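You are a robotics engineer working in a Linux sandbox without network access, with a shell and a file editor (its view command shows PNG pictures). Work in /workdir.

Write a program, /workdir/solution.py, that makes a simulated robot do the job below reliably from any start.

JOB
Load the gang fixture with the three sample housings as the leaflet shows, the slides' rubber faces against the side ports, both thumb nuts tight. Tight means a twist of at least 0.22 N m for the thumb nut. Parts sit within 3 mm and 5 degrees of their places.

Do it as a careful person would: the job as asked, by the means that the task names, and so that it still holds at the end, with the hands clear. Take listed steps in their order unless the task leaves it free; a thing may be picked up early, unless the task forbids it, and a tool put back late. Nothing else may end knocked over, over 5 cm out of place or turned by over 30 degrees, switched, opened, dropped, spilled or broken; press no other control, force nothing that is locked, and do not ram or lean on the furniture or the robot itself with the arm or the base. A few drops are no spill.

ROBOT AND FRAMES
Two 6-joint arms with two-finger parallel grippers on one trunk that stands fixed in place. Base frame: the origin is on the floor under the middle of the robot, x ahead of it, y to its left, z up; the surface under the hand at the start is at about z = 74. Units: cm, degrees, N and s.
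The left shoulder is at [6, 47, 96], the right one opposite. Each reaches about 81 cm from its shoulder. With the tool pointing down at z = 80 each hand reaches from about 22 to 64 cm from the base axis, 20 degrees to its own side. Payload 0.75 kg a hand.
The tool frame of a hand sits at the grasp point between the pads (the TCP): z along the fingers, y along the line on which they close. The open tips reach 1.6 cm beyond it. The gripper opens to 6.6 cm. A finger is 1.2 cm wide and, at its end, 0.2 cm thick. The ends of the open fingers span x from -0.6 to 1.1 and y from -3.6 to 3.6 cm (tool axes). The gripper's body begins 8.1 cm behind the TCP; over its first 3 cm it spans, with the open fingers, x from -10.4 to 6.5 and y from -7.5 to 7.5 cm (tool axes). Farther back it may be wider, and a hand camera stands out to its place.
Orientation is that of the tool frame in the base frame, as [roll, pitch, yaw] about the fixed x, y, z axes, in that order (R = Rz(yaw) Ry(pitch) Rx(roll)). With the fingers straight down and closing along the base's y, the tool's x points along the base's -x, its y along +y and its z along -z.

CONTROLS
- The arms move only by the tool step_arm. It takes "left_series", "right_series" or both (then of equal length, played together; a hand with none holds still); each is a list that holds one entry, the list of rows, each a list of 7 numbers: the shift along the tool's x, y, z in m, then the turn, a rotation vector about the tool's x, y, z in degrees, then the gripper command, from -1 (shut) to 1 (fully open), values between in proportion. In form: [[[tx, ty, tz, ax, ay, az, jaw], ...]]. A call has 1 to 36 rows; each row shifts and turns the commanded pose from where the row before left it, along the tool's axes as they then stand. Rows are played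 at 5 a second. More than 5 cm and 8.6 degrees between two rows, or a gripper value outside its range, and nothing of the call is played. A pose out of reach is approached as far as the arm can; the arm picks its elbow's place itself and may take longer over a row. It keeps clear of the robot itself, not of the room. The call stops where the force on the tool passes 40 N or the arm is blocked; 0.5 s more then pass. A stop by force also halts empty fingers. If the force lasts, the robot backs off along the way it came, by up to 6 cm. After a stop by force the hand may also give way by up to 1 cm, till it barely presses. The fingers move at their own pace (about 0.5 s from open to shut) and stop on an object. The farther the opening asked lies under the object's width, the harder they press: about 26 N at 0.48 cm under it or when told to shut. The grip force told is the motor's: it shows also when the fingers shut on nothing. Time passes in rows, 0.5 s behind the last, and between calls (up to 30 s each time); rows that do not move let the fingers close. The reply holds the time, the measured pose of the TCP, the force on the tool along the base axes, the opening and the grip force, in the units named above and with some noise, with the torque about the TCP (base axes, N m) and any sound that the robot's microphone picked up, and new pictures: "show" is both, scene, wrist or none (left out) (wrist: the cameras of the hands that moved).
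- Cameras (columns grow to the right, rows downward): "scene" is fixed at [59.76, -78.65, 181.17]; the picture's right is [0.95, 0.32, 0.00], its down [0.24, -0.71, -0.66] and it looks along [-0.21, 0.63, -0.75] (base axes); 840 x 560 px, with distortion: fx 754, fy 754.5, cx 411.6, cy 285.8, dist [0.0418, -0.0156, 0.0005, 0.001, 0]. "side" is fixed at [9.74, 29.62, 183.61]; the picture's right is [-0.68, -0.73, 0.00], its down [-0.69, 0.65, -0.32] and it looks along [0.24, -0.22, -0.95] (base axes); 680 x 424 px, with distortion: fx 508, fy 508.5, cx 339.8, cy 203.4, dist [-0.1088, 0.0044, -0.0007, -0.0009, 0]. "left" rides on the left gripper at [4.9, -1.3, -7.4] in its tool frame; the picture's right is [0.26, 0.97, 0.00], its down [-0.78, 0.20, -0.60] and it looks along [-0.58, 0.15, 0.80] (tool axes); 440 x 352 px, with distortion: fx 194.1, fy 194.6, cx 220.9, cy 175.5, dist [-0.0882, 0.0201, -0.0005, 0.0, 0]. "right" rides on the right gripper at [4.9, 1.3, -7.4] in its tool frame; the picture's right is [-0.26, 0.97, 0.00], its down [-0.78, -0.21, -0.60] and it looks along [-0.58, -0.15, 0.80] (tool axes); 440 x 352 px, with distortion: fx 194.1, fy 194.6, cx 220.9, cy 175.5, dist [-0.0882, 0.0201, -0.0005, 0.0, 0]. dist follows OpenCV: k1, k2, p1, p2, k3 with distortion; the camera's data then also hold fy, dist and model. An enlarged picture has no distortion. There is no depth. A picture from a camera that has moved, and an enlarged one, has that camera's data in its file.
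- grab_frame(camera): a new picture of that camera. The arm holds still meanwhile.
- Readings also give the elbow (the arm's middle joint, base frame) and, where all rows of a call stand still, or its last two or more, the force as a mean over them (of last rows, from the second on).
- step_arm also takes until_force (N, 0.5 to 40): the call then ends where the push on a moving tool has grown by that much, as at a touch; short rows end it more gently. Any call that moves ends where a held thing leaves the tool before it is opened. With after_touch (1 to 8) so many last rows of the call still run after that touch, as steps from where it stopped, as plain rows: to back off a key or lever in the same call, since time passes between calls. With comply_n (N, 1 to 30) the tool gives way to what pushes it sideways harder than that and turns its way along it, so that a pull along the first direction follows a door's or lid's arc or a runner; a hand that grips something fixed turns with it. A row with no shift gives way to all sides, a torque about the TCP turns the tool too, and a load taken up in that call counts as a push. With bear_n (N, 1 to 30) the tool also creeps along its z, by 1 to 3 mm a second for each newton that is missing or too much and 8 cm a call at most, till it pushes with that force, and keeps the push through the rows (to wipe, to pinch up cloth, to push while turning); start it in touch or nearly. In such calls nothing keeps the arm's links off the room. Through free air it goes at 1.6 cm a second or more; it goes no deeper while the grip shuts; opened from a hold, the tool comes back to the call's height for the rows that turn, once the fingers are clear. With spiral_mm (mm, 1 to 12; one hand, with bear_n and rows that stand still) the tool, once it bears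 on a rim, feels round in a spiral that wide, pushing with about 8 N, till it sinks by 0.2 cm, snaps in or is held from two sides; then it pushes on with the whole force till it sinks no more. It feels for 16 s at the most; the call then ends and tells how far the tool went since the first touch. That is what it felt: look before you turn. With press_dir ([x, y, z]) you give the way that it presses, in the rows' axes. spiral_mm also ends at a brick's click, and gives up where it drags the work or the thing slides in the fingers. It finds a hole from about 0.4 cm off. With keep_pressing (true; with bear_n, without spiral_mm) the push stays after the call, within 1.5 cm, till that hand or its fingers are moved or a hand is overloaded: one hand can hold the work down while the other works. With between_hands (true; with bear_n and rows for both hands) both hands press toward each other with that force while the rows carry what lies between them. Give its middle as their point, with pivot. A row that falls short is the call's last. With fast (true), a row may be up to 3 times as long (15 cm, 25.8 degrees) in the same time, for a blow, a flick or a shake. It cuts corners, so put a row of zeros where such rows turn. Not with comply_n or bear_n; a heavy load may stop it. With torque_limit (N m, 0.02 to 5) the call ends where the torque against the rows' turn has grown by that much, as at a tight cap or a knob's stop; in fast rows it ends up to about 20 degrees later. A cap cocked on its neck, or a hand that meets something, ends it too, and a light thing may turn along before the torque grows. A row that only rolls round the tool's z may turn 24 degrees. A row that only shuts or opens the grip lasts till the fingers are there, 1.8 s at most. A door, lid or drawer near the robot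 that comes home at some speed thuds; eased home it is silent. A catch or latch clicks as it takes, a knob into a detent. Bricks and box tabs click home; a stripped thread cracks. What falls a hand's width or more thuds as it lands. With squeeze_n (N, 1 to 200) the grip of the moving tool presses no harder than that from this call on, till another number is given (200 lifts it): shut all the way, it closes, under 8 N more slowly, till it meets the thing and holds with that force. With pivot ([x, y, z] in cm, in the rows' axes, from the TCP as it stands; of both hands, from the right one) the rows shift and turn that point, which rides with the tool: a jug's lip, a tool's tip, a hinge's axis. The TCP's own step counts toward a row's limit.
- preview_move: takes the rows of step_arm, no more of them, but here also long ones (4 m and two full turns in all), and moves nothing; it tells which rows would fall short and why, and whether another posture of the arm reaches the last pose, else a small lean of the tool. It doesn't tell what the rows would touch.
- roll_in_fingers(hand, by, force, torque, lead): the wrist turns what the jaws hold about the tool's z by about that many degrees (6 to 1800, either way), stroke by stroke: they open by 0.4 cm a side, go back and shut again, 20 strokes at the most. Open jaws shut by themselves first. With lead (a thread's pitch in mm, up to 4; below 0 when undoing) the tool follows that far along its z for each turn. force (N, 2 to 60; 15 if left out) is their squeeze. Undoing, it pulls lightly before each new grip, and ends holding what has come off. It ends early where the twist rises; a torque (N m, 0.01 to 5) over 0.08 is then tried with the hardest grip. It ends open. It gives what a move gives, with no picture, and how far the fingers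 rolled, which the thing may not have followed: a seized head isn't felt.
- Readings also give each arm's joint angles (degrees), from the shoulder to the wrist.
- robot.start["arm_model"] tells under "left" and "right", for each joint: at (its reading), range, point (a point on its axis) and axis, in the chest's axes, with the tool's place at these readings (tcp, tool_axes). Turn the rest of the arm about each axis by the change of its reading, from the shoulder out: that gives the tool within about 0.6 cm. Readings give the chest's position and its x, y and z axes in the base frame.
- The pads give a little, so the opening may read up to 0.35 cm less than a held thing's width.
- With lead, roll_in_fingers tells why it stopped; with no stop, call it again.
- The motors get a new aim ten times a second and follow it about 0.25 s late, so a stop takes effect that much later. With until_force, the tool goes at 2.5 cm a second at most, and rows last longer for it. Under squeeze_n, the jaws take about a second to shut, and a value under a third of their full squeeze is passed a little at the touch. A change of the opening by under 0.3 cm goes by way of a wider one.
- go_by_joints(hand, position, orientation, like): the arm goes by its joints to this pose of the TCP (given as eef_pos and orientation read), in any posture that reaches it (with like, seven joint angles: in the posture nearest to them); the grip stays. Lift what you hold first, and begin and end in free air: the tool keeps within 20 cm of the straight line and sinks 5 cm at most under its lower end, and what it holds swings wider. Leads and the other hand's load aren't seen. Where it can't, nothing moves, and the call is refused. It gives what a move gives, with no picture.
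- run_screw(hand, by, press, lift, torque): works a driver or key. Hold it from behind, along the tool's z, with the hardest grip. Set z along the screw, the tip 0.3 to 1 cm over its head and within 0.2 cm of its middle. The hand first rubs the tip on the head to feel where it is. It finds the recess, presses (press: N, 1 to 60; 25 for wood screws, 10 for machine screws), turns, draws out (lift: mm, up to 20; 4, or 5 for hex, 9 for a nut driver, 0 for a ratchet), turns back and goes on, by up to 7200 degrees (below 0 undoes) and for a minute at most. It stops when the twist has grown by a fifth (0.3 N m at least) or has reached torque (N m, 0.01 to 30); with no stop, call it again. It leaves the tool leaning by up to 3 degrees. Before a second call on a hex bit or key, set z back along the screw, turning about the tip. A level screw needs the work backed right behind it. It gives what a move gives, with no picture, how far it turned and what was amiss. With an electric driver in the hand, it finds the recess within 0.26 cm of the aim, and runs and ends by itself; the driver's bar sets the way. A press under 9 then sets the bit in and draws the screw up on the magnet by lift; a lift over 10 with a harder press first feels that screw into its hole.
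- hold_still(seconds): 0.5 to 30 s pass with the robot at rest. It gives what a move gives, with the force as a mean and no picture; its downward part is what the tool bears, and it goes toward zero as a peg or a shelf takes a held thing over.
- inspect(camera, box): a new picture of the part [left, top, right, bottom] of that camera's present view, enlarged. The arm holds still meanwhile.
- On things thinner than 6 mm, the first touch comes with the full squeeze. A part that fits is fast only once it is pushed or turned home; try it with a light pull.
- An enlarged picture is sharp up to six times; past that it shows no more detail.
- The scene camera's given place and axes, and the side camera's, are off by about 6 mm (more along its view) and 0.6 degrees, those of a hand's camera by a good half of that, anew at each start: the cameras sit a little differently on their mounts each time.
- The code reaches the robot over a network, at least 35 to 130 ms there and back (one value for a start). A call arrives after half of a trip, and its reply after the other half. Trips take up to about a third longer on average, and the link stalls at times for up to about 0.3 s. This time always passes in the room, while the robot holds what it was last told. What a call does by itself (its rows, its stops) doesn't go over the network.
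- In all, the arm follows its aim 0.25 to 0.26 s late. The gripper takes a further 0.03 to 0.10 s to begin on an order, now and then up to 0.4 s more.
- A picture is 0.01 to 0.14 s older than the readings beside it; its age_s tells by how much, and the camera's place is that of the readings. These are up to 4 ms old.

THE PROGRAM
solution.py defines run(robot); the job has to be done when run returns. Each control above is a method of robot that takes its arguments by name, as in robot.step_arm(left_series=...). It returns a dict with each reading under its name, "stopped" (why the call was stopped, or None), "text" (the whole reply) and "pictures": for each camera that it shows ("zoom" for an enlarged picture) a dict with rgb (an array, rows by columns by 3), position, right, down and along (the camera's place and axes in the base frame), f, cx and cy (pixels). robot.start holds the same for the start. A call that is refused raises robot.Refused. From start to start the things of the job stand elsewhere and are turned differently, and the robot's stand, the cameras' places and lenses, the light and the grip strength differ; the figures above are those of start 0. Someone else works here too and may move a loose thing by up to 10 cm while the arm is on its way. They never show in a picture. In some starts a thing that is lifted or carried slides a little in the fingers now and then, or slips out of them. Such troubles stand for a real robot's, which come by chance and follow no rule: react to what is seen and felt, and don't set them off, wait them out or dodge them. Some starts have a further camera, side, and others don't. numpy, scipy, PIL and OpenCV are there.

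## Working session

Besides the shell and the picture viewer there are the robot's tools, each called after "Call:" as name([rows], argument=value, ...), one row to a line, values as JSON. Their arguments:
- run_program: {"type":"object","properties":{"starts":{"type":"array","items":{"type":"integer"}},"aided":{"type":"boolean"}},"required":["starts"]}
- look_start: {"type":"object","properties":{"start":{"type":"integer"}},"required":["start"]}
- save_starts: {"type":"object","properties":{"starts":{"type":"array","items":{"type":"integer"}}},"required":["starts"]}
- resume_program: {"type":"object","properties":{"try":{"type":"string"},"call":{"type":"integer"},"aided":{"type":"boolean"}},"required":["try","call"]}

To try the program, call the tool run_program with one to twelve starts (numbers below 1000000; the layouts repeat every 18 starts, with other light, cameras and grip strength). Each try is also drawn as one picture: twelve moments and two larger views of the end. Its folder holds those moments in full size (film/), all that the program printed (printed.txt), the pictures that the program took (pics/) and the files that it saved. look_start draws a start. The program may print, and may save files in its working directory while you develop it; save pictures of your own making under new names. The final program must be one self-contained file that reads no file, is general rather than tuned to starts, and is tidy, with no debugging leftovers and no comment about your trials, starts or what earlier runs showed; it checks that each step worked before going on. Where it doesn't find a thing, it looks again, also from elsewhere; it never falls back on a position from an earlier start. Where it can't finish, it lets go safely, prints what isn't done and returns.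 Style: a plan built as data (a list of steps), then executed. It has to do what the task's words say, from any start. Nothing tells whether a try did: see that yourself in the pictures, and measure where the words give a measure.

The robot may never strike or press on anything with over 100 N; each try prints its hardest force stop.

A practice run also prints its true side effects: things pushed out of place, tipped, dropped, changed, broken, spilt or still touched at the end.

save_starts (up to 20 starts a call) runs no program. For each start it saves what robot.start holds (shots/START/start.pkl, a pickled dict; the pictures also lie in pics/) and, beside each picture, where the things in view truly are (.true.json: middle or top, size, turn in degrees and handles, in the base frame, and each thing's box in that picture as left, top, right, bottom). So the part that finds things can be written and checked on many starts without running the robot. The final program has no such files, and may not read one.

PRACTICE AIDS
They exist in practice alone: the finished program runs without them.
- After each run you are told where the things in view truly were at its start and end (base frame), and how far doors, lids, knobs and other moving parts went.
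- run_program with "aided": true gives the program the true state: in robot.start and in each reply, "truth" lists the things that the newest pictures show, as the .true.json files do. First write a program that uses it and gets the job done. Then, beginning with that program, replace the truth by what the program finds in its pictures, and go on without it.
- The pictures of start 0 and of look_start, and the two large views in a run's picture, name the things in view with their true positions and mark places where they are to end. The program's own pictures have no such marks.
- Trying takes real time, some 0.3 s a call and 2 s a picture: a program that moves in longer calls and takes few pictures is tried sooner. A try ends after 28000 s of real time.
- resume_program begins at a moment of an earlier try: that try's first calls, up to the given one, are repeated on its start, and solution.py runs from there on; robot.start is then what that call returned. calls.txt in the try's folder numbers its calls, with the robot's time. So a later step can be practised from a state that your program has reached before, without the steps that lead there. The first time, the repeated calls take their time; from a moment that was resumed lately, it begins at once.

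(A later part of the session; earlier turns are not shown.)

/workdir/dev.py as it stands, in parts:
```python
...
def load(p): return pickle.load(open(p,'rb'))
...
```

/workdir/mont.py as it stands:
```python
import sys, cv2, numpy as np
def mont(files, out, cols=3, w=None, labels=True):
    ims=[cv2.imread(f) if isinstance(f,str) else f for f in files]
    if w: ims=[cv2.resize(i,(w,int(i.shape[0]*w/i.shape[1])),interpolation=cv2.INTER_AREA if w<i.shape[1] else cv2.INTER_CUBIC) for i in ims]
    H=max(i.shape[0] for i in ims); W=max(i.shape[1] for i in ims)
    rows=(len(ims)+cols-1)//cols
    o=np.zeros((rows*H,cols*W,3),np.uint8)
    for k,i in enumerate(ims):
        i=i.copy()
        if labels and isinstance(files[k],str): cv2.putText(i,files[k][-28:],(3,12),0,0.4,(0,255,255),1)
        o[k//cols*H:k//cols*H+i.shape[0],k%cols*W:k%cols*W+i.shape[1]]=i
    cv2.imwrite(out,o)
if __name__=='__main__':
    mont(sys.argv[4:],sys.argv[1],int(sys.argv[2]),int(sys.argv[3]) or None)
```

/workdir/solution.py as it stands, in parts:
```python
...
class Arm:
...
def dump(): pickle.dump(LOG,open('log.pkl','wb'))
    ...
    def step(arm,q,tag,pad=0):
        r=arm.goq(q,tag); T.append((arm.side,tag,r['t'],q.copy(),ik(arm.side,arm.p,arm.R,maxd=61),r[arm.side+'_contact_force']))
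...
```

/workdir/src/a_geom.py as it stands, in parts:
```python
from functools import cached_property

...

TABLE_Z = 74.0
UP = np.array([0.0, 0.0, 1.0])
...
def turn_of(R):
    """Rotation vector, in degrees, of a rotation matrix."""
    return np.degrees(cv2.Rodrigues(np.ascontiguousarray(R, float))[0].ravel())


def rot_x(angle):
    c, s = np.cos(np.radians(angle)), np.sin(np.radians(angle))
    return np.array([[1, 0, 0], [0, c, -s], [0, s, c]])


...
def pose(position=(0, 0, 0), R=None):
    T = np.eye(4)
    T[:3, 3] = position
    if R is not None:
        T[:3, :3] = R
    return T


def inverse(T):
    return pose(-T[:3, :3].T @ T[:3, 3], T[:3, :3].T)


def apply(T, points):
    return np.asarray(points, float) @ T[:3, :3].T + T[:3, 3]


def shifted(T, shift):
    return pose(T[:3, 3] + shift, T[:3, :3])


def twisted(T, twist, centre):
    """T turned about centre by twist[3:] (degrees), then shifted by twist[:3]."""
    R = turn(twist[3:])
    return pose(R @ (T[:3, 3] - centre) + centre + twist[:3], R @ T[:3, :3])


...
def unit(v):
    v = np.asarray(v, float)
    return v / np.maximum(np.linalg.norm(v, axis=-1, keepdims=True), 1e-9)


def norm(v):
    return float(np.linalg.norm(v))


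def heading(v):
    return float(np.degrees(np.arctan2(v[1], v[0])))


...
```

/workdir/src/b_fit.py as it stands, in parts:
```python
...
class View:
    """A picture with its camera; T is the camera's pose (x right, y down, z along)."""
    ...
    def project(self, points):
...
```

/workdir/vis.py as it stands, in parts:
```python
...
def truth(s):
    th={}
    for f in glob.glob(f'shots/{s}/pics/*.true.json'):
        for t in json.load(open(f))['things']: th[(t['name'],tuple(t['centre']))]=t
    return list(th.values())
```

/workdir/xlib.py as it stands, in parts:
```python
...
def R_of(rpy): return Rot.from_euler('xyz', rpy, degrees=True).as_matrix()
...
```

View /workdir/start0/pics/000_scene.png

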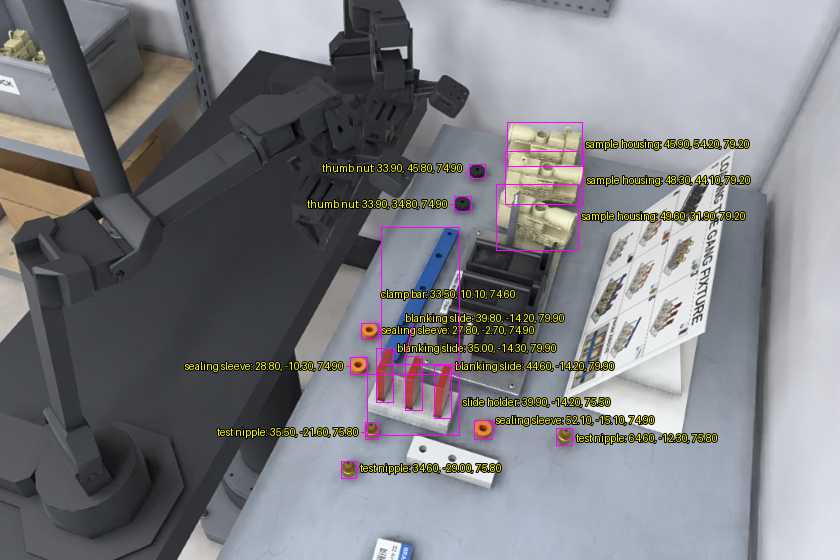

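View /workdir/tmp/a.png

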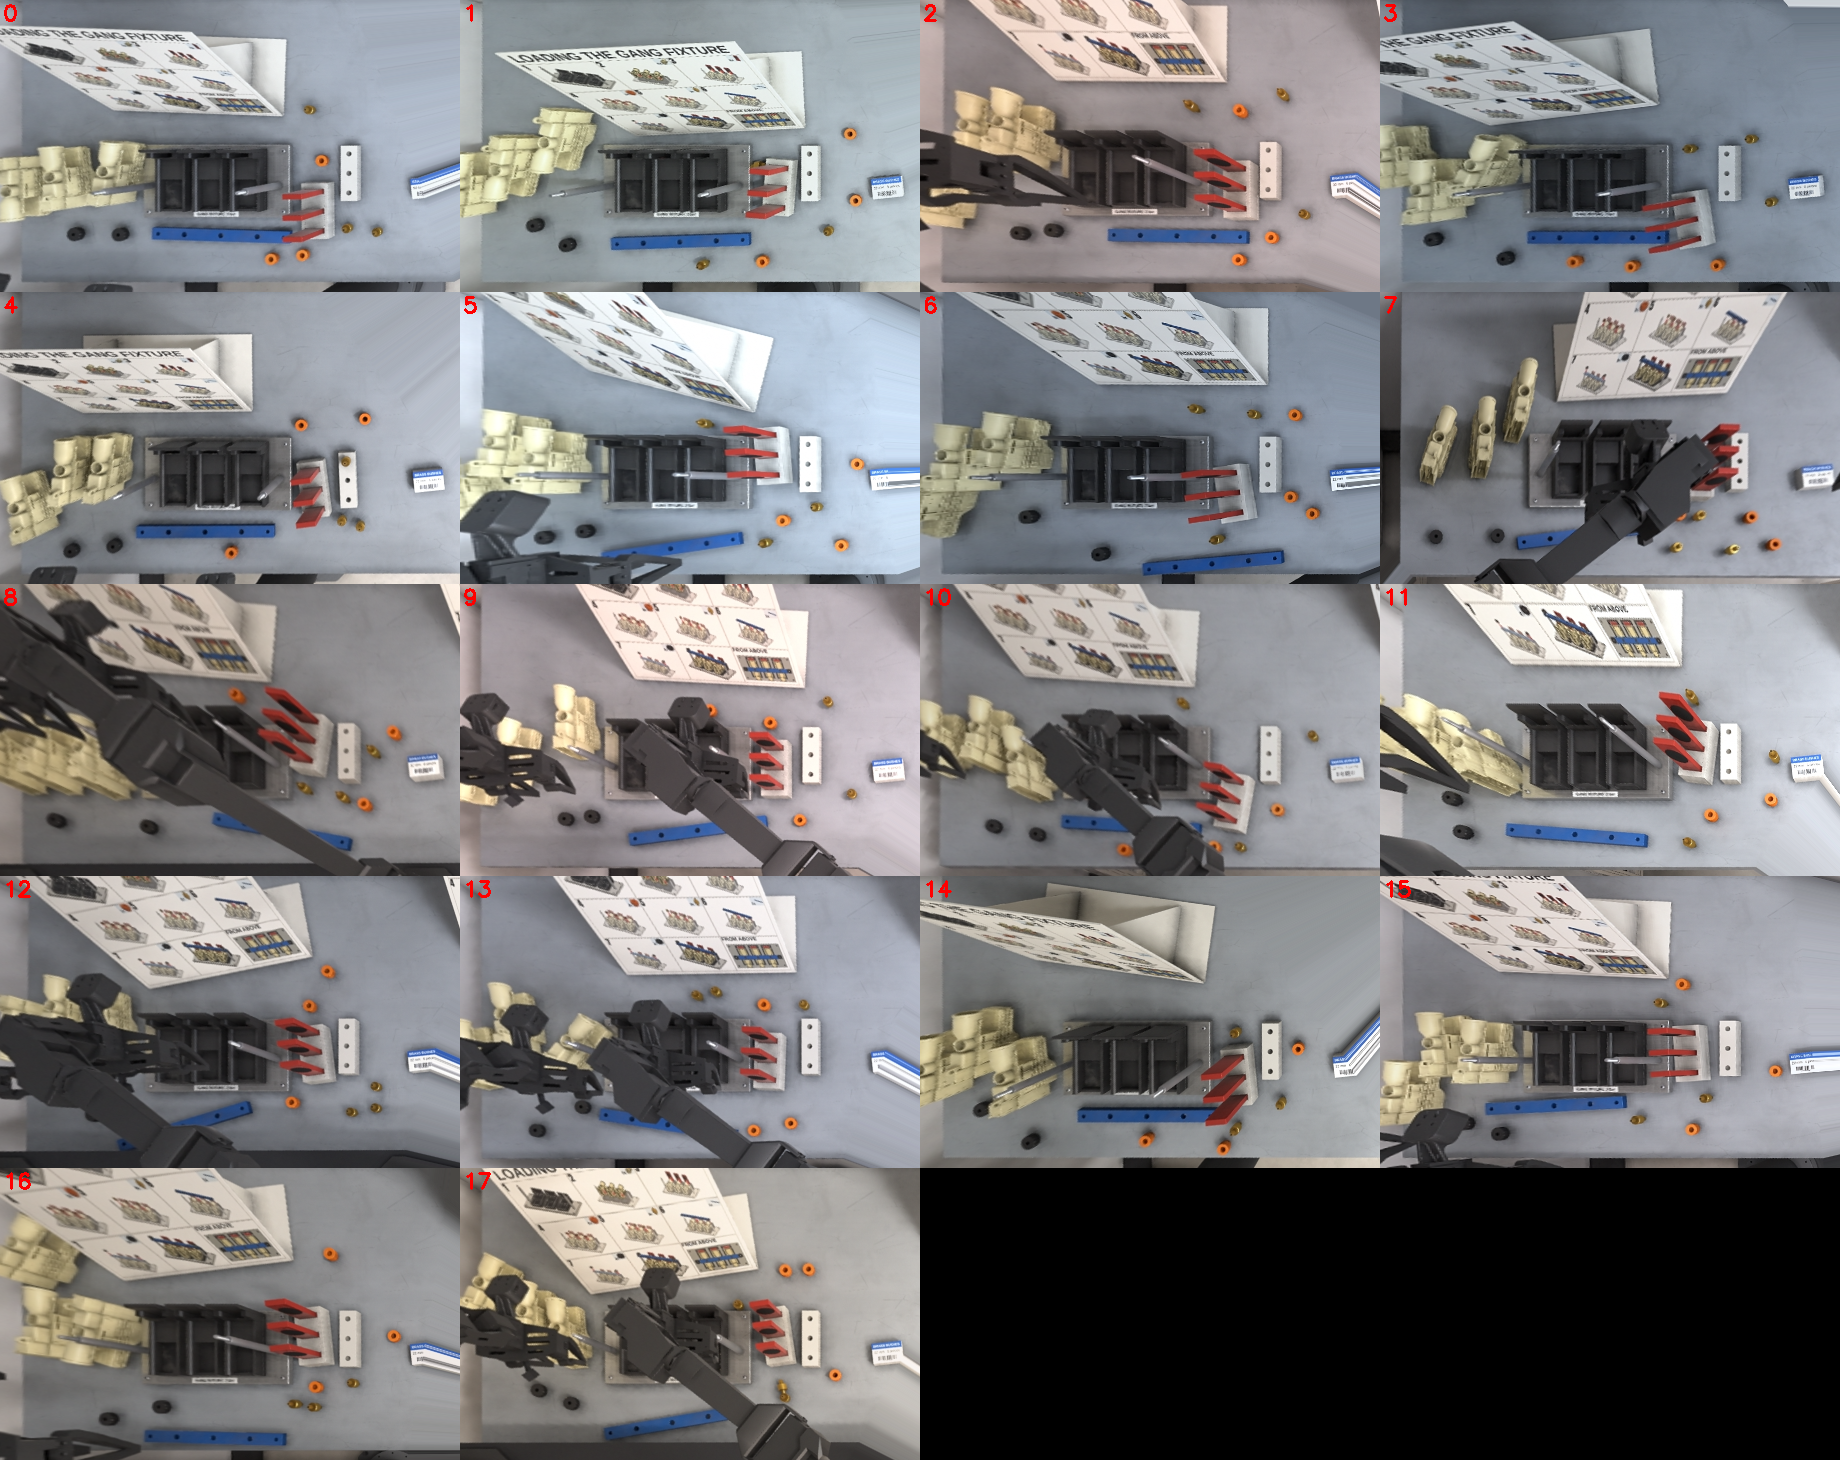

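```bash
cd /workdir && cat > t11.py <<'E'
from dev import *
from vis import truth
lay=load('tmp/lay.pkl')
for s in range(18):
    th=truth(s); F=lay[s][1][:3,3]
    d={}
    for t in th: d.setdefault(t['name'],[]).append(t)
    o=f'{s} F({F[0]:.0f},{F[1]:.0f})'
    for k,v in d.items():
        n={'sample housing':'H','thumb nut':'U','clamp bar':'B','blanking slide':'S','sealing sleeve':'V','test nipple':'N'}.get(k,k)
        o+=f' |{n} '+' '.join(f"{t['centre'][0]:.0f},{t['centre'][1]:.0f}"+(f",{t['yaw']:.0f}°" if n not in 'UVN' else f",z{t['centre'][2]-74:.1f}" if n!='U' else '') for t in (v if n!='S' else v[:1]))
    print(o)
print(truth(1)[0])
E
python t11.py
```

```text
0 F(47,11) |H 50,32,170° 48,44,-173° 46,54,1° |S 35,-14,-89° |V 28,-3,z0.9 29,-10,z0.9 52,-15,z0.9 |N 35,-29,z1.8 65,-12,z1.8 36,-22,z1.8 |B 34,10,-92° |U 34,35 34,46 |slide holder 40,-14,-89°
1 F(57,1) |H 67,26,-16° 61,37,-13° 57,47,174° |S 51,-24,-95° |V 52,-43,z0.9 69,-42,z0.9 37,-20,z0.9 |N 37,-6,z1.8 45,-37,z1.8 61,-19,z1.1 |B 42,0,-88° |U 41,28 46,36 |slide holder 56,-25,-95°
2 F(47,11) |H 57,34,176° 56,41,177° 42,55,174° |S 39,-15,-89° |V 64,-15,z0.9 27,-15,z0.9 33,-23,z0.9 |N 67,-26,z1.8 65,-3,z1.8 38,-31,z1.8 |B 33,1,-91° |U 34,31 34,39 |slide holder 44,-15,-89°Traceback (most recent call last):
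  File "/workdir/t11.py", line 11, in <module>
    o+=f' |{n} '+' '.join(f"{t['centre'][0]:.0f},{t['centre'][1]:.0f}"+(f",{t['yaw']:.0f}°" if n not in 'UVN' else f",z{t['centre'][2]-74:.1f}" if n!='U' else '') for t in (v if n!='S' else v[:1]))
                 ~~~~~~~~^^^^^^^^^^^^^^^^^^^^^^^^^^^^^^^^^^^^^^^^^^^^^^^^^^^^^^^^^^^^^^^^^^^^^^^^^^^^^^^^^^^^^^^^^^^^^^^^^^^^^^^^^^^^^^^^^^^^^^^^^^^^^^^^^^^^^^^^^^^^^^^^^^^^^^^^^^^^^^^^^^^^^^^^^^^^
  File "/workdir/t11.py", line 11, in <genexpr>
    o+=f' |{n} '+' '.join(f"{t['centre'][0]:.0f},{t['centre'][1]:.0f}"+(f",{t['yaw']:.0f}°" if n not in 'UVN' else f",z{t['centre'][2]-74:.1f}" if n!='U' else '') for t in (v if n!='S' else v[:1]))
                                                                            ~^^^^^^^
KeyError: 'yaw'
```

```bash
cd /workdir && sed -i "s/t\['yaw'\]/t.get('yaw',999)/" t11.py && python t11.py
```

```text
0 F(47,11) |H 50,32,170° 48,44,-173° 46,54,1° |S 35,-14,-89° |V 28,-3,z0.9 29,-10,z0.9 52,-15,z0.9 |N 35,-29,z1.8 65,-12,z1.8 36,-22,z1.8 |B 34,10,-92° |U 34,35 34,46 |slide holder 40,-14,-89°
1 F(57,1) |H 67,26,-16° 61,37,-13° 57,47,174° |S 51,-24,-95° |V 52,-43,z0.9 69,-42,z0.9 37,-20,z0.9 |N 37,-6,z1.8 45,-37,z1.8 61,-19,z1.1 |B 42,0,-88° |U 41,28 46,36 |slide holder 56,-25,-95°
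2 F(47,11) |H 57,34,176° 56,41,177° 42,55,174° |S 39,-15,-89° |V 64,-15,z0.9 27,-15,z0.9 33,-23,z0.9 |N 67,-26,z1.8 65,-3,z1.8 38,-31,z1.8 |B 33,1,-91° |U 34,31 34,39 |slide holder 44,-15,-89°
3 F(57,1) |H 61,23,154° 56,35,180° 64,44,-175° |S 43,-24,-81° |V 36,-8,z0.9 37,6,z0.9 36,-29,z0.9 |N 65,-23,z1.8 52,-43,z1.8 67,-38,z1.8 |B 43,1,-90° |U 38,23 43,41 |brown mailer left front ear 39,-72,999°
4 F(47,6) |H 50,30,172° 49,39,177° 41,49,-163° |S 39,-18,-83° |V 61,-30,z0.9 59,-15,z0.9 28,3,z0.9 |N 50,-26,z2.6 36,-25,z1.8 34,-29,z1.8 |B 33,9,90° |U 29,32 28,42 |slide holder 44,-18,-83°
5 F(52,6) |H 54,31,174° 58,40,173° 48,50,-162° |S 51,-19,-85° |V 54,-39,z0.9 40,-20,z0.9 34,-35,z0.9 |N 44,-29,z1.8 35,-17,z1.8 64,-2,z1.8 |B 33,7,-82° |U 38,28 36,38 |nipple holder 54,-27,-90°
6 F(47,21) |H 53,45,170° 50,55,174° 39,65,-18° |S 37,-5,-81° |V 41,-17,z0.9 61,-18,z0.9 37,-23,z0.9 |N 31,0,z1.8 61,-9,z1.8 62,6,z1.8 |B 25,2,-85° |U 27,30 36,47 |slide holder 42,-4,-81°
7 F(57,1) |H 71,22,169° 62,31,175° 61,42,160° |S 52,-22,-92° |V 39,-41,z0.9 46,-18,z0.9 46,-35,z0.9 |N 46,-22,z1.8 37,-30,z1.8 38,-17,z1.8 |B 41,5,97° |U 41,27 40,42 |slide holder 57,-22,-92°
8 F(47,11) |H 45,35,-174° 46,46,180° 46,56,-173° |S 46,-12,-99° |V 36,-26,z0.9 54,-33,z0.9 63,6,z0.9 |N 49,-29,z1.8 40,-12,z1.8 38,-21,z1.8 |B 30,-5,79° |U 31,28 32,50 |slide holder 51,-13,-99°
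9 F(47,11) |H 55,34,-177° 48,48,171° 44,57,-6° |S 41,-14,-90° |V 60,3,z0.9 33,-19,z0.9 57,-12,z0.9 |N 39,-32,z1.8 62,-26,z1.8 60,8,z1.1 |B 30,6,-82° |U 34,32 33,38 |slide holder 46,-13,-90°
10 F(52,6) |H 50,30,-169° 57,39,176° 55,50,-178° |S 37,-18,-100° |V 40,-29,z0.9 30,9,z0.9 31,-14,z0.9 |N 31,-20,z1.8 58,-38,z1.8 66,-6,z1.8 |B 36,8,-93° |U 34,30 36,41 |slide holder 42,-18,-100°
11 F(57,1) |H 56,24,-157° 59,34,177° 61,46,180° |S 54,-24,-97° |V 48,-42,z0.9 44,-27,z0.9 72,-18,z0.9 |N 58,-43,z1.8 37,-22,z1.8 72,-23,z1.8 |B 39,6,-94° |U 48,36 40,34
12 F(43,4) |H 50,30,-178° 52,39,178° 47,49,-6° |S 37,-20,-83° |V 54,-17,z0.9 63,-22,z0.9 30,-13,z0.9 |N 29,-34,z1.8 28,-28,z1.8 34,-34,z1.8 |B 24,15,-73° |U 37,34 27,37 |slide holder 42,-19,-83°
13 F(47,11) |H 48,33,141° 54,48,-170° 46,57,-170° |S 40,-12,-92° |V 28,-8,z0.9 30,-17,z0.9 59,-10,z0.9 |N 59,-21,z1.8 62,6,z1.8 62,1,z1.8 |B 30,14,-99° |U 34,34 28,46 |slide holder 45,-12,-92°
14 F(57,1) |H 56,25,-174° 63,34,177° 57,43,177° |S 48,-25,-85° |V 59,-39,z0.9 35,-20,z0.9 37,-1,z0.9 |N 40,-24,z1.8 64,-24,z1.8 46,-35,z1.8 |B 43,-1,-90° |U 37,27 44,39 |slide holder 53,-24,-85°
15 F(47,11) |H 48,34,176° 50,43,-172° 38,53,171° |S 43,-13,-86° |V 65,-10,z0.9 43,-34,z0.9 29,-13,z0.9 |N 37,-17,z1.8 31,0,z1.8 60,-6,z1.8 |B 35,22,-87° |U 28,35 30,43 |slide holder 48,-13,-86°
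16 F(47,11) |H 49,33,-18° 51,44,179° 68,49,147° |S 45,-14,-84° |V 50,-33,z0.9 70,-17,z0.9 37,-14,z0.9 |N 33,-9,z1.8 32,-14,z1.8 38,-23,z1.8 |B 25,12,-91° |U 32,24 29,37 |slide holder 49,-14,-84°
17 F(42,6) |H 44,31,-175° 48,39,177° 55,49,155° |S 40,-20,-82° |V 35,-33,z0.9 61,-21,z0.9 61,-26,z0.9 |N 29,-21,z1.9 52,-9,z1.8 32,-20,z1.1 |B 23,7,-80° |U 28,32 31,40 |slide holder 44,-19,-82°
{'name': 'sample housing', 'centre': [67.3, 25.6, 79.2], 'size': [14.8, 5.2, 10.4], 'yaw': -16.0, 'tilt': 0, 'foot_top_z': [74.0, 84.4], 'box': [229, 210, 271, 263]}
```

```bash
cd /workdir
python - <<'E'
from dev import *
st=load('shots/0/start.pkl')
for j in st['arm_model']['left']['joints'] if 'joints' in st['arm_model']['left'] else st['arm_model']['left'].items(): print(j)
print([k for k in st])
L=load('runs/005_start1/log.pkl')
from xlib import R_of
for l in L[:12]:
    if l['kind']=='pic':
        s=l['side'];T=pose(l['r'][s+'_eef_pos'],R_of(l['r'][s+'_orientation'])); v=View(l['pic']); M=inverse(T)@v.T
        print(l['zoom'],M[:3,3],turn_of(M[:3,:3]),v.f,v.centre,v.size,[k for k in l['pic']])
print(st['pictures']['left']['right'],st['pictures']['left']['position'])
E
```

```text
('at', [60.33, 15.41, 0.0, 68.08, 0.02, 97.82, 60.06])
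('range', [[-175.0, 175.0], [-104.0, 70.0], [0.0, 0.0], [2.0, 178.0], [-175.0, 175.0], [-105.0, 126.0], [-175.0, 175.0]])
('point', [[6.0, 47.0, -4.8], [6.0, 47.0, 0.0], [6.0, 47.0, 0.0], [12.79, 35.09, 27.34], [22.62, 17.82, 29.61], [27.54, 9.19, 30.74], [27.42, 9.39, 20.27]])
('axis', [[0.0, 0.0, -1.0], [0.8689, 0.495, 0.0], [0.0, 0.0, 0.0], [0.8689, 0.495, 0.0], [-0.4918, 0.8633, -0.1134], [0.8689, 0.4949, -0.0003], [0.0116, -0.0196, 0.9997]])
('slides', [False, False, False, False, False, False, False])
('tcp', [27.32, 9.58, 10.77])
('tool_axes', [[-0.9999, 0.0039, 0.0109], [0.0042, 0.9998, 0.0196], [-0.0108, 0.0196, -0.9997]])
['stopped', 'text', 't', 'left_eef_pos', 'left_orientation', 'left_contact_force', 'left_ft_torque', 'left_width', 'left_grip_force', 'left_joint angles', 'left_elbow', 'right_eef_pos', 'right_orientation', 'right_contact_force', 'right_ft_torque', 'right_width', 'right_grip_force', 'right_joint angles', 'right_elbow', 'chest position', 'chest axes', 'pictures', 'arm_model']
[-0.25  0.97  0.02] [ 22.5    8.13 114.19]
```

```bash
cd /workdir && python - <<'E'
from dev import *
from xlib import R_of
L=load('runs/005_start1/log.pkl')
n=0
for l in L:
    if l['kind']=='pic':
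        s=l['side'];T=pose(l['r'][s+'_eef_pos'],R_of(l['r'][s+'_orientation'])); v=View(l['pic']); M=inverse(T)@v.T
        print(s,l['zoom'],M[:3,3],turn_of(M[:3,:3]),v.f,v.centre,v.size,[k for k in l['pic']] if n==0 else '', l['pic']['right']); n+=1
        if n>7: break
print(repr(load('shots/0/start.pkl')['pictures']['left']['right'][0]))
E
sed -n 1,40p x3.py
```

```text
right True [ 4.82  1.33 -7.39] [-25.68 -33.45 100.69] [739.7 739.7] [279.  439.7] [440 351] ['position', 'right', 'down', 'along', 'f', 'cx', 'cy', 'age_s', 'rgb'] [-0.04  0.99  0.16]
right True [ 4.84  1.33 -7.44] [-25.73 -33.48 100.75] [718.8 718.8] [289.9 526.6] [440 351]  [0.14 0.98 0.16]
np.float64(-0.2517)
def pj(d,X):
    c=np.array([d['right'],d['down'],d['along']])@(np.array(X)-d['position']); return np.array([d['cx'],d['cy']])+d['f']*c[:2]/c[2],c[2]
def run(robot):
    key=min(FIX,key=lambda k:np.linalg.norm(np.array(k)-robot.start['left_eef_pos'])); seed,(fx,fy)=FIX[key]
    F=np.array([fx,fy,76.])
    arms=[Arm(robot,'left'),Arm(robot,'right')]
    for a in arms:
        s=1 if a.side=='left' else -1
        a.goq(ik(a.side,np.array([26,36 if s>0 else -60,108.]),tool(0,0)),'park')
    for cam in('scene','side'):
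        d=robot.start['pictures'][cam]; H,W=d['rgb'].shape[:2]
        r=robot.grab_frame(camera=cam); LOG.append(dict(kind='fix',cam=cam,tag='all',pic=r['pictures'][cam],truth=r['truth']))
        tg=[('nestR',F+[1,-9,2]),('nestL',F+[1,9,2])]
        for n in ('sealing sleeve','test nipple','thumb nut','blanking slide'):
            c=[t for t in r['truth'] if t['name']==n]
            if c: tg.append((n,min(c,key=lambda t:np.linalg.norm(np.array(t['centre'])-d['position']))['centre']))
        for tag,X in tg:
            uv,z=pj(d,X); h=H/12; w=W/12
            box=[int(np.clip(v,0,m)) for v,m in zip((uv[0]-w,uv[1]-h,uv[0]+w,uv[1]+h),(W,H,W,H))]
            try: q=robot.inspect(camera=cam,box=box); LOG.append(dict(kind='fix',cam=cam,tag=tag,X=X,pic=q['pictures']['zoom'],truth=r['truth']))
            except robot.Refused as e: print(e)
    a=arms[1]; d=robot.start['pictures']['right']; R0=R_of(robot.start['right_orientation'])
    pc=R0.T@(d['position']-np.array(robot.start['right_eef_pos']));Rc=R0.T@np.array([d['right'],d['down'],d['along']]).T
    if seed==1:
      for X in ([44.9,-36.7,75.8],[52.3,-43.2,74.9]):
        X=np.array(X); az=np.degrees(np.arctan2(*(X-sh('right'))[[1,0]]))
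        R=tool(az,35); p=X+[0,0,4.2]+rz(az)@[-2,0,0]
        a.goq(ik('right',p+[0,0,10],R)); a.go(p)
        c=(a.R@Rc).T@(X-a.p-a.R@pc); uv=194*c[:2]/c[2]+[220,176]
        a.zoom([uv[0]-55,uv[1]-44,uv[0]+55,uv[1]+44],'part'); a.go(p+[0,0,10])
    dump(); print('.'*3000)
```

```bash
cd /workdir && python - <<'E'
s=open('src/a_geom.py').read()
a=s.index('def rot_x'); b=s.index('def apply')
s=s[:a]+'''def spin(axis, angle):
    """Rotation matrices about a coordinate axis."""
    i, j, angle = (axis + 1) % 3, (axis + 2) % 3, np.radians(angle)
    R = np.zeros(np.shape(angle) + (3, 3))
    R[..., axis, axis] = 1
    R[..., i, i] = R[..., j, j] = np.cos(angle)
    R[..., j, i], R[..., i, j] = np.sin(angle), -np.sin(angle)
    return R


rot_x, rot_y, rot_z = (partial(spin, axis) for axis in range(3))


def pose(position=(0, 0, 0), R=np.eye(3)):
    T = np.zeros(np.broadcast_shapes(np.shape(position)[:-1], np.shape(R)[:-2]) + (4, 4))
    T[..., :3, :3], T[..., :3, 3], T[..., 3, 3] = R, position, 1
    return T


def inverse(T):
    return np.linalg.inv(T)


'''+s[b:]
s=s.replace('import cached_property','import cached_property, partial')
open('src/a_geom.py','w').write(s)
E
cat > src/e_arm.py <<'E'


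# ---------------------------------------------------------------- the arms

class Trouble(Exception):
    """A step did not go as it should."""


class Linkage:
    """An arm's kinematics. The joints are: swing, shoulder, elbow, forearm roll, wrist pitch, tool roll.

    The readings are off from the truth; `errors` holds the present estimate of that: six joint offsets,
    a twist of the arm's base and a twist of its tool.
    """

    UPPER, FORE, HAND, CRANK = 30.594, 30.0, 19.97, 11.31
    LOW = np.array([-150, -100, 3.5, -150, 16, -170])
    HIGH = np.array([150, 67, 150, 150, 122, 170])
    DOUBT = np.r_[[2.5] * 6, 2.5, 2.5, 0.6, 0.3, 0.3, 0.3, [0.12] * 3, [0.4] * 3]

    def __init__(self, side):
        self.side, self.sign = side, (-1 if side == "left" else 1)
        self.shoulder = np.array([6.0, -47.0 * self.sign, 96.0])
        self.errors, self.doubt = np.zeros(18), np.diag(self.DOUBT ** 2)

    def read_pose(self, q):
        """The tool pose that the robot reads at these joint readings."""
        q = np.moveaxis(q, -1, 0)
        swing = rot_z(q[0])
        upper, fore = swing @ rot_y(q[1] + self.CRANK), swing @ rot_y(q[1] + q[2])
        R = fore @ rot_z(q[3]) @ rot_y(q[4]) @ rot_z(q[5])
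        return pose(self.shoulder + (self.UPPER * upper + self.FORE * fore + self.HAND * R)[..., 2], R)

    def solve(self, T):
        wrist = T[..., :3, 3] - self.HAND * T[..., :3, 2] - self.shoulder
        span = np.linalg.norm(wrist, axis=-1)
        bend = np.arccos(np.clip((span ** 2 - self.UPPER ** 2 - self.FORE ** 2) / (2 * self.UPPER * self.FORE), -1, 1))
        lean = np.arccos(wrist[..., 2] / span) - np.arctan2(np.sin(bend), self.UPPER / self.FORE + np.cos(bend))
        swing, lean, bend = np.degrees([np.arctan2(wrist[..., 1], wrist[..., 0]), lean, bend])
        M = rot_y(-lean - bend) @ rot_z(-swing) @ T[..., :3, :3]
        hand = np.degrees([np.arctan2(M[..., 1, 2], M[..., 0, 2]), np.arccos(np.clip(M[..., 2, 2], -1, 1)),
                           np.arctan2(M[..., 2, 1], -M[..., 2, 0])])
        return np.stack([swing, lean - self.CRANK, bend + self.CRANK, *hand], -1)

    def ends(self, errors):
        return twisted(pose(), errors[6:12], self.shoulder), twisted(pose(), errors[12:], np.zeros(3))

    def true_pose(self, q, errors=None):
        errors = self.errors if errors is None else errors
        base, tool = self.ends(errors)
        return base @ self.read_pose(q + errors[:6]) @ tool

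    def joints(self, T):
        """The joint readings at which the tool truly has these poses, and how many degrees the limits leave."""
        base, tool = self.ends(self.errors)
        angles = self.solve(inverse(base) @ T @ inverse(tool))
        q = angles - self.errors[:6]
        spare = np.minimum(q - self.LOW, self.HIGH - q)
        spare[..., 2] = np.minimum(np.minimum(q, angles + 1)[..., 2] - self.LOW[2], self.HIGH[2] - q[..., 2])
        return q, spare.min(-1)


class Arm(Linkage):
    """Moves one arm. Its joints lag behind their aim by friction, so the aim is given a lead that is learnt."""

    OPEN = 6.6

    def __init__(self, robot, side):
        super().__init__(side)
        self.robot, self.opening = robot, self.OPEN
        self.leads = np.outer([-1, 1], [0.25, 0.75, 0.4, 0.2, 0.15, 0.25]) - [0, 0.3, 0, 0, 0, 0]
        self.take(robot.start)
        self.command, self.in_step = self.read_pose(self.q), False

    def take(self, reply):
        """Joint readings, sharpened by the finer reading of the tool's place."""
        angles = np.delete(reply[self.side + "_joint angles"], 2) * [self.sign, 1, 1, self.sign, 1, self.sign]
        places = self.read_pose(angles + np.vstack([np.zeros(6), 0.01 * np.eye(6)]))[:, :3, 3]
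        J = (places[1:] - places[0]).T / 0.01
        self.q = angles + J.T @ np.linalg.solve(J @ J.T + 0.02 * np.eye(3), reply[self.side + "_eef_pos"] - places[0])
        self.reply, self.width = reply, reply[self.side + "_width"]

    @property
    def tool(self):
        return self.true_pose(self.q)

    def play(self, aims, **options):
        """Send the aim through these joint readings, one row each."""
        poses, jaw = self.read_pose(np.array(aims)), float(np.clip(self.opening / 3.3 - 1, -1, 1))
        for first in range(0, len(poses), 36):
            rows = []
            for T in poses[first:first + 36]:
                step, self.command = inverse(self.command) @ T, T
                rows.append([*map(float, np.r_[step[:3, 3] / 100, turn_of(step[:3, :3])]), jaw])
            self.take(self.robot.step_arm(**{self.side + "_series": [rows]}, **options))
            if self.reply["stopped"]:
                self.command, self.in_step = self.read_pose(self.q), False
                raise Trouble(f"the {self.side} arm was stopped: {self.reply['stopped']}")
        self.aim = aims[-1]

    def synchronise(self):
        """Set the robot's own aim to a known pose; in free air only."""
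        self.aim = np.clip(self.q + self.leads.mean(0), self.LOW, self.HIGH)
        self.command = self.read_pose(self.aim)
        angles = Rotation.from_matrix(self.command[:3, :3]).as_euler("xyz", degrees=True)
        self.take(self.robot.go_by_joints(hand=self.side, position=self.command[:3, 3].tolist(), orientation=angles.tolist(),
                                          like=list(self.reply[self.side + "_joint angles"])))
        self.in_step = True

    def paced(self, way, pace):
        """Joint readings along the way, at most pace cm apart, with a gentle start and end."""
        way = np.asarray(way)
        dense = np.vstack([np.linspace(a, b, 12, endpoint=False) for a, b in zip(way, way[1:])] + [way[-1]])
        poses = self.read_pose(dense)
        turns = np.linalg.norm(np.diff(poses[:, :3, :3], axis=0), axis=(1, 2)) * np.degrees(0.5 ** 0.5)
        rows = np.maximum(np.linalg.norm(np.diff(poses[:, :3, 3], axis=0), axis=1) / pace, turns / min(7.0, 4 * pace))
        rows = np.r_[0, np.cumsum(rows + 1e-9)]
        count = int(rows[-1] + 1) + 2 * (rows[-1] > 1.5)
        speeds = np.minimum(np.minimum(np.arange(count) + 1, count - np.arange(count)) / 2, 1)
        return np.stack([np.interp(np.cumsum(speeds) / speeds.sum() * rows[-1], rows, joint) for joint in dense.T], 1)

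    def follow(self, way, pace=3.2, **options):
        """Move the joints themselves, not only their aim, through these readings."""
        start, aims = self.q, []
        track = self.paced([start, *way], pace)
        slack, last = np.zeros(6), start
        for q in track:
            slack, last = np.clip(slack + (q - last) / self.FINE, -1, 1), q
            aims.append(q + self.leads.mean(0) + np.sign(slack) * (abs(slack) > 0.99) * (self.leads[1] - self.leads[0]) / 2)
        aims = np.array(aims)
        aims[:, 2] = np.maximum(aims[:, 2], 2.2)
        self.play(aims, **options)
        miss = track[-1] - self.q
        for joint in np.nonzero(abs(slack) > 0.99)[0]:
            self.leads[int(slack[joint] > 0), joint] += 0.7 * miss[joint]
        return miss

    FINE = np.array([0.03, 0.03, 0.04, 0.08, 0.08, 0.12])
E
cat > x5.py <<'E'
import pickle
def tool(az,tilt,roll=0): return rot_z(az)@rot_y(180-tilt)@rot_z(roll)
def run(robot):
    np.set_printoptions(precision=2,suppress=True,linewidth=170)
    L=[]; rng=np.random.default_rng(1)
    l,a=Arm(robot,'left'),Arm(robot,'right')
    l.synchronise(); a.synchronise()
    l.follow([l.joints(pose([26,36,108],tool(0,0)))[0]])
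    def go(T,tag,way=None,pace=3.2):
        q,sp=a.joints(T); q0=a.q; assert sp>0,(q,sp)
        m=a.follow(way or [q],pace); e=a.tool[:3,3]-T[:3,3]
        print(tag,a.reply['t'],'e',e*10,'miss',m,'dq',q-q0,'lead',a.leads[0],a.leads[1]); L.append((tag,q0,q,a.aim,a.q,a.reply['t']))
        return norm(e)
    for p,tilt in (((40,-30,95),0),((55,-5,95),30),((35,-20,92),20),((58,-35,92),10),((50,5,95),40)):
        az=heading(np.array(p)-a.shoulder); T=pose(p,tool(az,tilt,rng.uniform(-40,40)))
        for k in range(5):
            if go(T,f'go{k}')<0.04: break
        q=a.q; a.take(robot.hold_still(seconds=3.)); print('creep',a.q-q)
        for dz in (3,1,.5,.5,2):
            T=shifted(T,[0,0,-dz]); go(T,f'down{dz}',pace=1.)
        for k in range(3):
            T=shifted(T,rng.normal(size=3)*.2)
            for j in range(4):
                if go(T,f'nudge{j}')<0.04: break
    pickle.dump(L,open('servo.pkl','wb'))
    # pictures of the gripper
    d=robot.start['pictures']['scene']; v=View(d); P=[]
    c=np.array([45,-30,108.]); w=unit(v.eye-c); z=unit(np.cross(w,UP)); z*=np.sign(z[0])
    for roll,op in((0,6.6),(45,6.6),(90,6.6),(90,0),(-90,6.6),(-45,6.6),(150,6.6)):
        R=np.stack([np.cross(w,z),w,z],1)
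        if R[2,0]>0: R=R@rot_z(180)
        T=pose(c+8*z,R@rot_z(roll)); q,sp=a.joints(T); print(q,sp)
        if sp<0: continue
        a.opening=op; a.follow([q]); a.follow([q])
        u=v.project(c); h=v.f[0]*15/norm(v.eye-c)
        box=[int(np.clip(x,0,m)) for x,m in zip((u[0]-1.3*h,u[1]-h,u[0]+1.3*h,u[1]+h),(*v.size,*v.size))]
        P.append((roll,op,a.tool,robot.inspect(camera='scene',box=box)['pictures']['zoom']))
    pickle.dump(P,open('grip.pkl','wb'))
E
cat > build.sh <<'E'
#!/bin/sh
# build.sh [extra files] : concatenates src into solution.py
cd /workdir; cat src/*.py "$@" > solution.py
E
chmod +x build.sh; sed -i 's/^TABLE_Z = 74.0/PIXEL_ORIGIN = 0.5\nTABLE_Z = 74.0/' src/a_geom.py; sed -i 's/\[a-c\]_/[a-z]_/; /^PIXEL_ORIGIN/d' dev.py; ./build.sh x5.py
python - <<'E'
from dev import *
a=Linkage('right'); q=np.array([[30,20,40,10,80,-20.],[10,40,8,-30,50,100]]); print(a.joints(a.true_pose(q)))
a.errors=np.random.normal(size=18)*a.DOUBT; print(a.joints(a.true_pose(q)))
for s in (2,6,11,14):
    v=View(load(f'shots/{s}/start.pkl')['pictures']['scene']); print(s,v.project([45,-30,108.]),v.size,v.f)
E
```

```text
(array([[ 30.  ,  20.  ,  40.  ,  10.  ,  80.  , -20.  ],
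       [ 10.  ,  36.72,  14.62, -31.51,  47.13, 102.28]]), array([36.5 , 11.12]))
(array([[ 30.  ,  20.  ,  40.  ,  10.  ,  80.  , -20.  ],
       [ 10.  ,  34.89,  18.33, -32.31,  45.55, 103.56]]), array([35.65, 13.97]))
2 [467.24 276.94] [840 560] [617.  617.5]
6 [441.88 363.82] [840 560] [568.8 569.2]
11 [446.29 238.62] [840 560] [606.7 607.2]
14 [241.8  212.39] [840 560] [575.9 576.3]
```

```bash
cd /workdir && python - <<'E'
s=open('src/e_arm.py').read()
s=s.replace("[-150, -100, 3.5, -150, 16, -170]","[-150, -100, 22, -150, 16, -170]")
s=s.replace('''        angles = self.solve(inverse(base) @ T @ inverse(tool))
        q = angles - self.errors[:6]
        spare = np.minimum(q - self.LOW, self.HIGH - q)
        spare[..., 2] = np.minimum(np.minimum(q, angles + 1)[..., 2] - self.LOW[2], self.HIGH[2] - q[..., 2])
        return q, spare.min(-1)
''','''        q = self.solve(inverse(base) @ T @ inverse(tool)) - self.errors[:6]
        return q, np.minimum(q - self.LOW, self.HIGH - q).min(-1)
''')
s=s.replace('''        aims = np.array(aims)
        aims[:, 2] = np.maximum(aims[:, 2], 2.2)
''','')
open('src/e_arm.py','w').write(s)
s=open('x5.py').read()
s=s.replace("((50,5,95),40))","((50,5,95),40),((65.9,-30,92),6.5))")
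open('x5.py','w').write(s)
E
./build.sh x5.py; python - <<'E'
from dev import *
exec(open('x5.py').read())
a=Linkage('right')
for p,tilt in (((40,-30,95),0),((55,-5,95),30),((35,-20,92),20),((58,-35,92),10),((50,5,95),40),((65.9,-30,92),12)):
    az=heading(np.array(p)-a.shoulder); T=pose(p,tool(az,tilt,0)); print(a.joints(T))
E
```

```text
(array([ 26.57,   7.25, 102.28,  -0.  ,  70.46,   0.  ]), np.float64(47.71823317125619))
(array([40.6 , 42.25, 51.35, -0.  , 56.41, -0.  ]), np.float64(24.754671568306073))
(array([ 42.95,   1.61, 118.5 ,  -0.  ,  39.88,   0.  ]), np.float64(23.88260156939834))
(array([12.99, 31.26, 71.97, -0.  , 66.77,  0.  ]), np.float64(35.74368151683099))
(array([49.76, 44.84, 50.42, -0.  , 44.75, -0.  ]), np.float64(22.164384761631815))
(array([15.84, 56.88, 25.13,  0.  , 85.99, -0.  ]), np.float64(3.1305507018007717))
```

```bash
cd /workdir && sed -i 's/((65.9,-30,92),6.5)/((65.6,-30,92),12)/' x5.py && echo "    print('done')" >> x5.py && sed -i "s/^def run(robot):/import builtins\ndef print(*a): builtins.print(*a,file=open('log.txt','a'))\ndef run(robot):/" x5.py && ./build.sh x5.py
```

```text
(no output)
```

Call:
run_program(starts=[2])

```text
start 2: the program ran to its end; ended at 177 s after 153 calls; force stops 0; side effects: none; picture: runs/008_start2/film.png
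truly, at the start (base frame, cm): sample housing middle [56.6, 33.7, 79.2], turned 176.0 degrees; blanking slide middle [39.1, -15.3, 79.9], turned -89.0 degrees; sealing sleeve middle [63.8, -14.6, 74.9], turned 129.0 degrees; test nipple middle [67.4, -25.5, 75.8], turned -118.0 degrees; sample housing middle [55.8, 41.4, 79.2], turned 177.0 degrees; blanking slide middle [43.9, -15.2, 79.9], turned -89.0 degrees; sealing sleeve middle [27.1, -14.6, 74.9], turned 22.0 degrees; test nipple middle [64.6, -3.2, 75.8], turned 43.0 degrees; sample housing middle [42.3, 54.6, 79.2], turned 174.0 degrees; blanking slide middle [48.7, -15.1, 79.9], turned -89.0 degrees; sealing sleeve middle [32.6, -22.6, 74.9], turned 138.0 degrees; test nipple middle [38.2, -30.9, 75.8], turned -173.0 degrees; clamp bar middle [33.0, 0.9, 74.6], turned -91.0 degrees; thumb nut middle [34.3, 31.1, 74.9], turned -37.0 degrees; thumb nut middle [33.6, 39.3, 74.9], turned 30.0 degrees; slide holder middle [44.0, -15.2, 75.5], turned -89.0 degrees
truly, at the end (base frame, cm): sample housing middle [56.6, 33.7, 79.2], turned 176.0 degrees; blanking slide middle [39.1, -15.3, 79.9], turned -89.0 degrees; sealing sleeve middle [63.8, -14.6, 74.9], turned 129.0 degrees; test nipple middle [67.4, -25.5, 75.8], turned -118.0 degrees; sample housing middle [55.8, 41.4, 79.2], turned 177.0 degrees; blanking slide middle [43.9, -15.2, 79.9], turned -89.0 degrees; sealing sleeve middle [27.1, -14.6, 74.9], turned 22.0 degrees; test nipple middle [64.6, -3.2, 75.8], turned 43.0 degrees; sample housing middle [42.3, 54.6, 79.2], turned 174.0 degrees; blanking slide middle [48.7, -15.1, 79.9], turned -89.0 degrees; sealing sleeve middle [32.6, -22.6, 74.9], turned 138.0 degrees; test nipple middle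 [38.2, -30.9, 75.8], turned -173.0 degrees; clamp bar middle [33.0, 0.9, 74.6], turned -91.0 degrees; thumb nut middle [34.3, 31.1, 74.9], turned -37.0 degrees; thumb nut middle [33.6, 39.3, 74.9], turned 30.0 degrees; bush pack middle [45.5, -41.0, 75.0], turned -84.0 degrees
```

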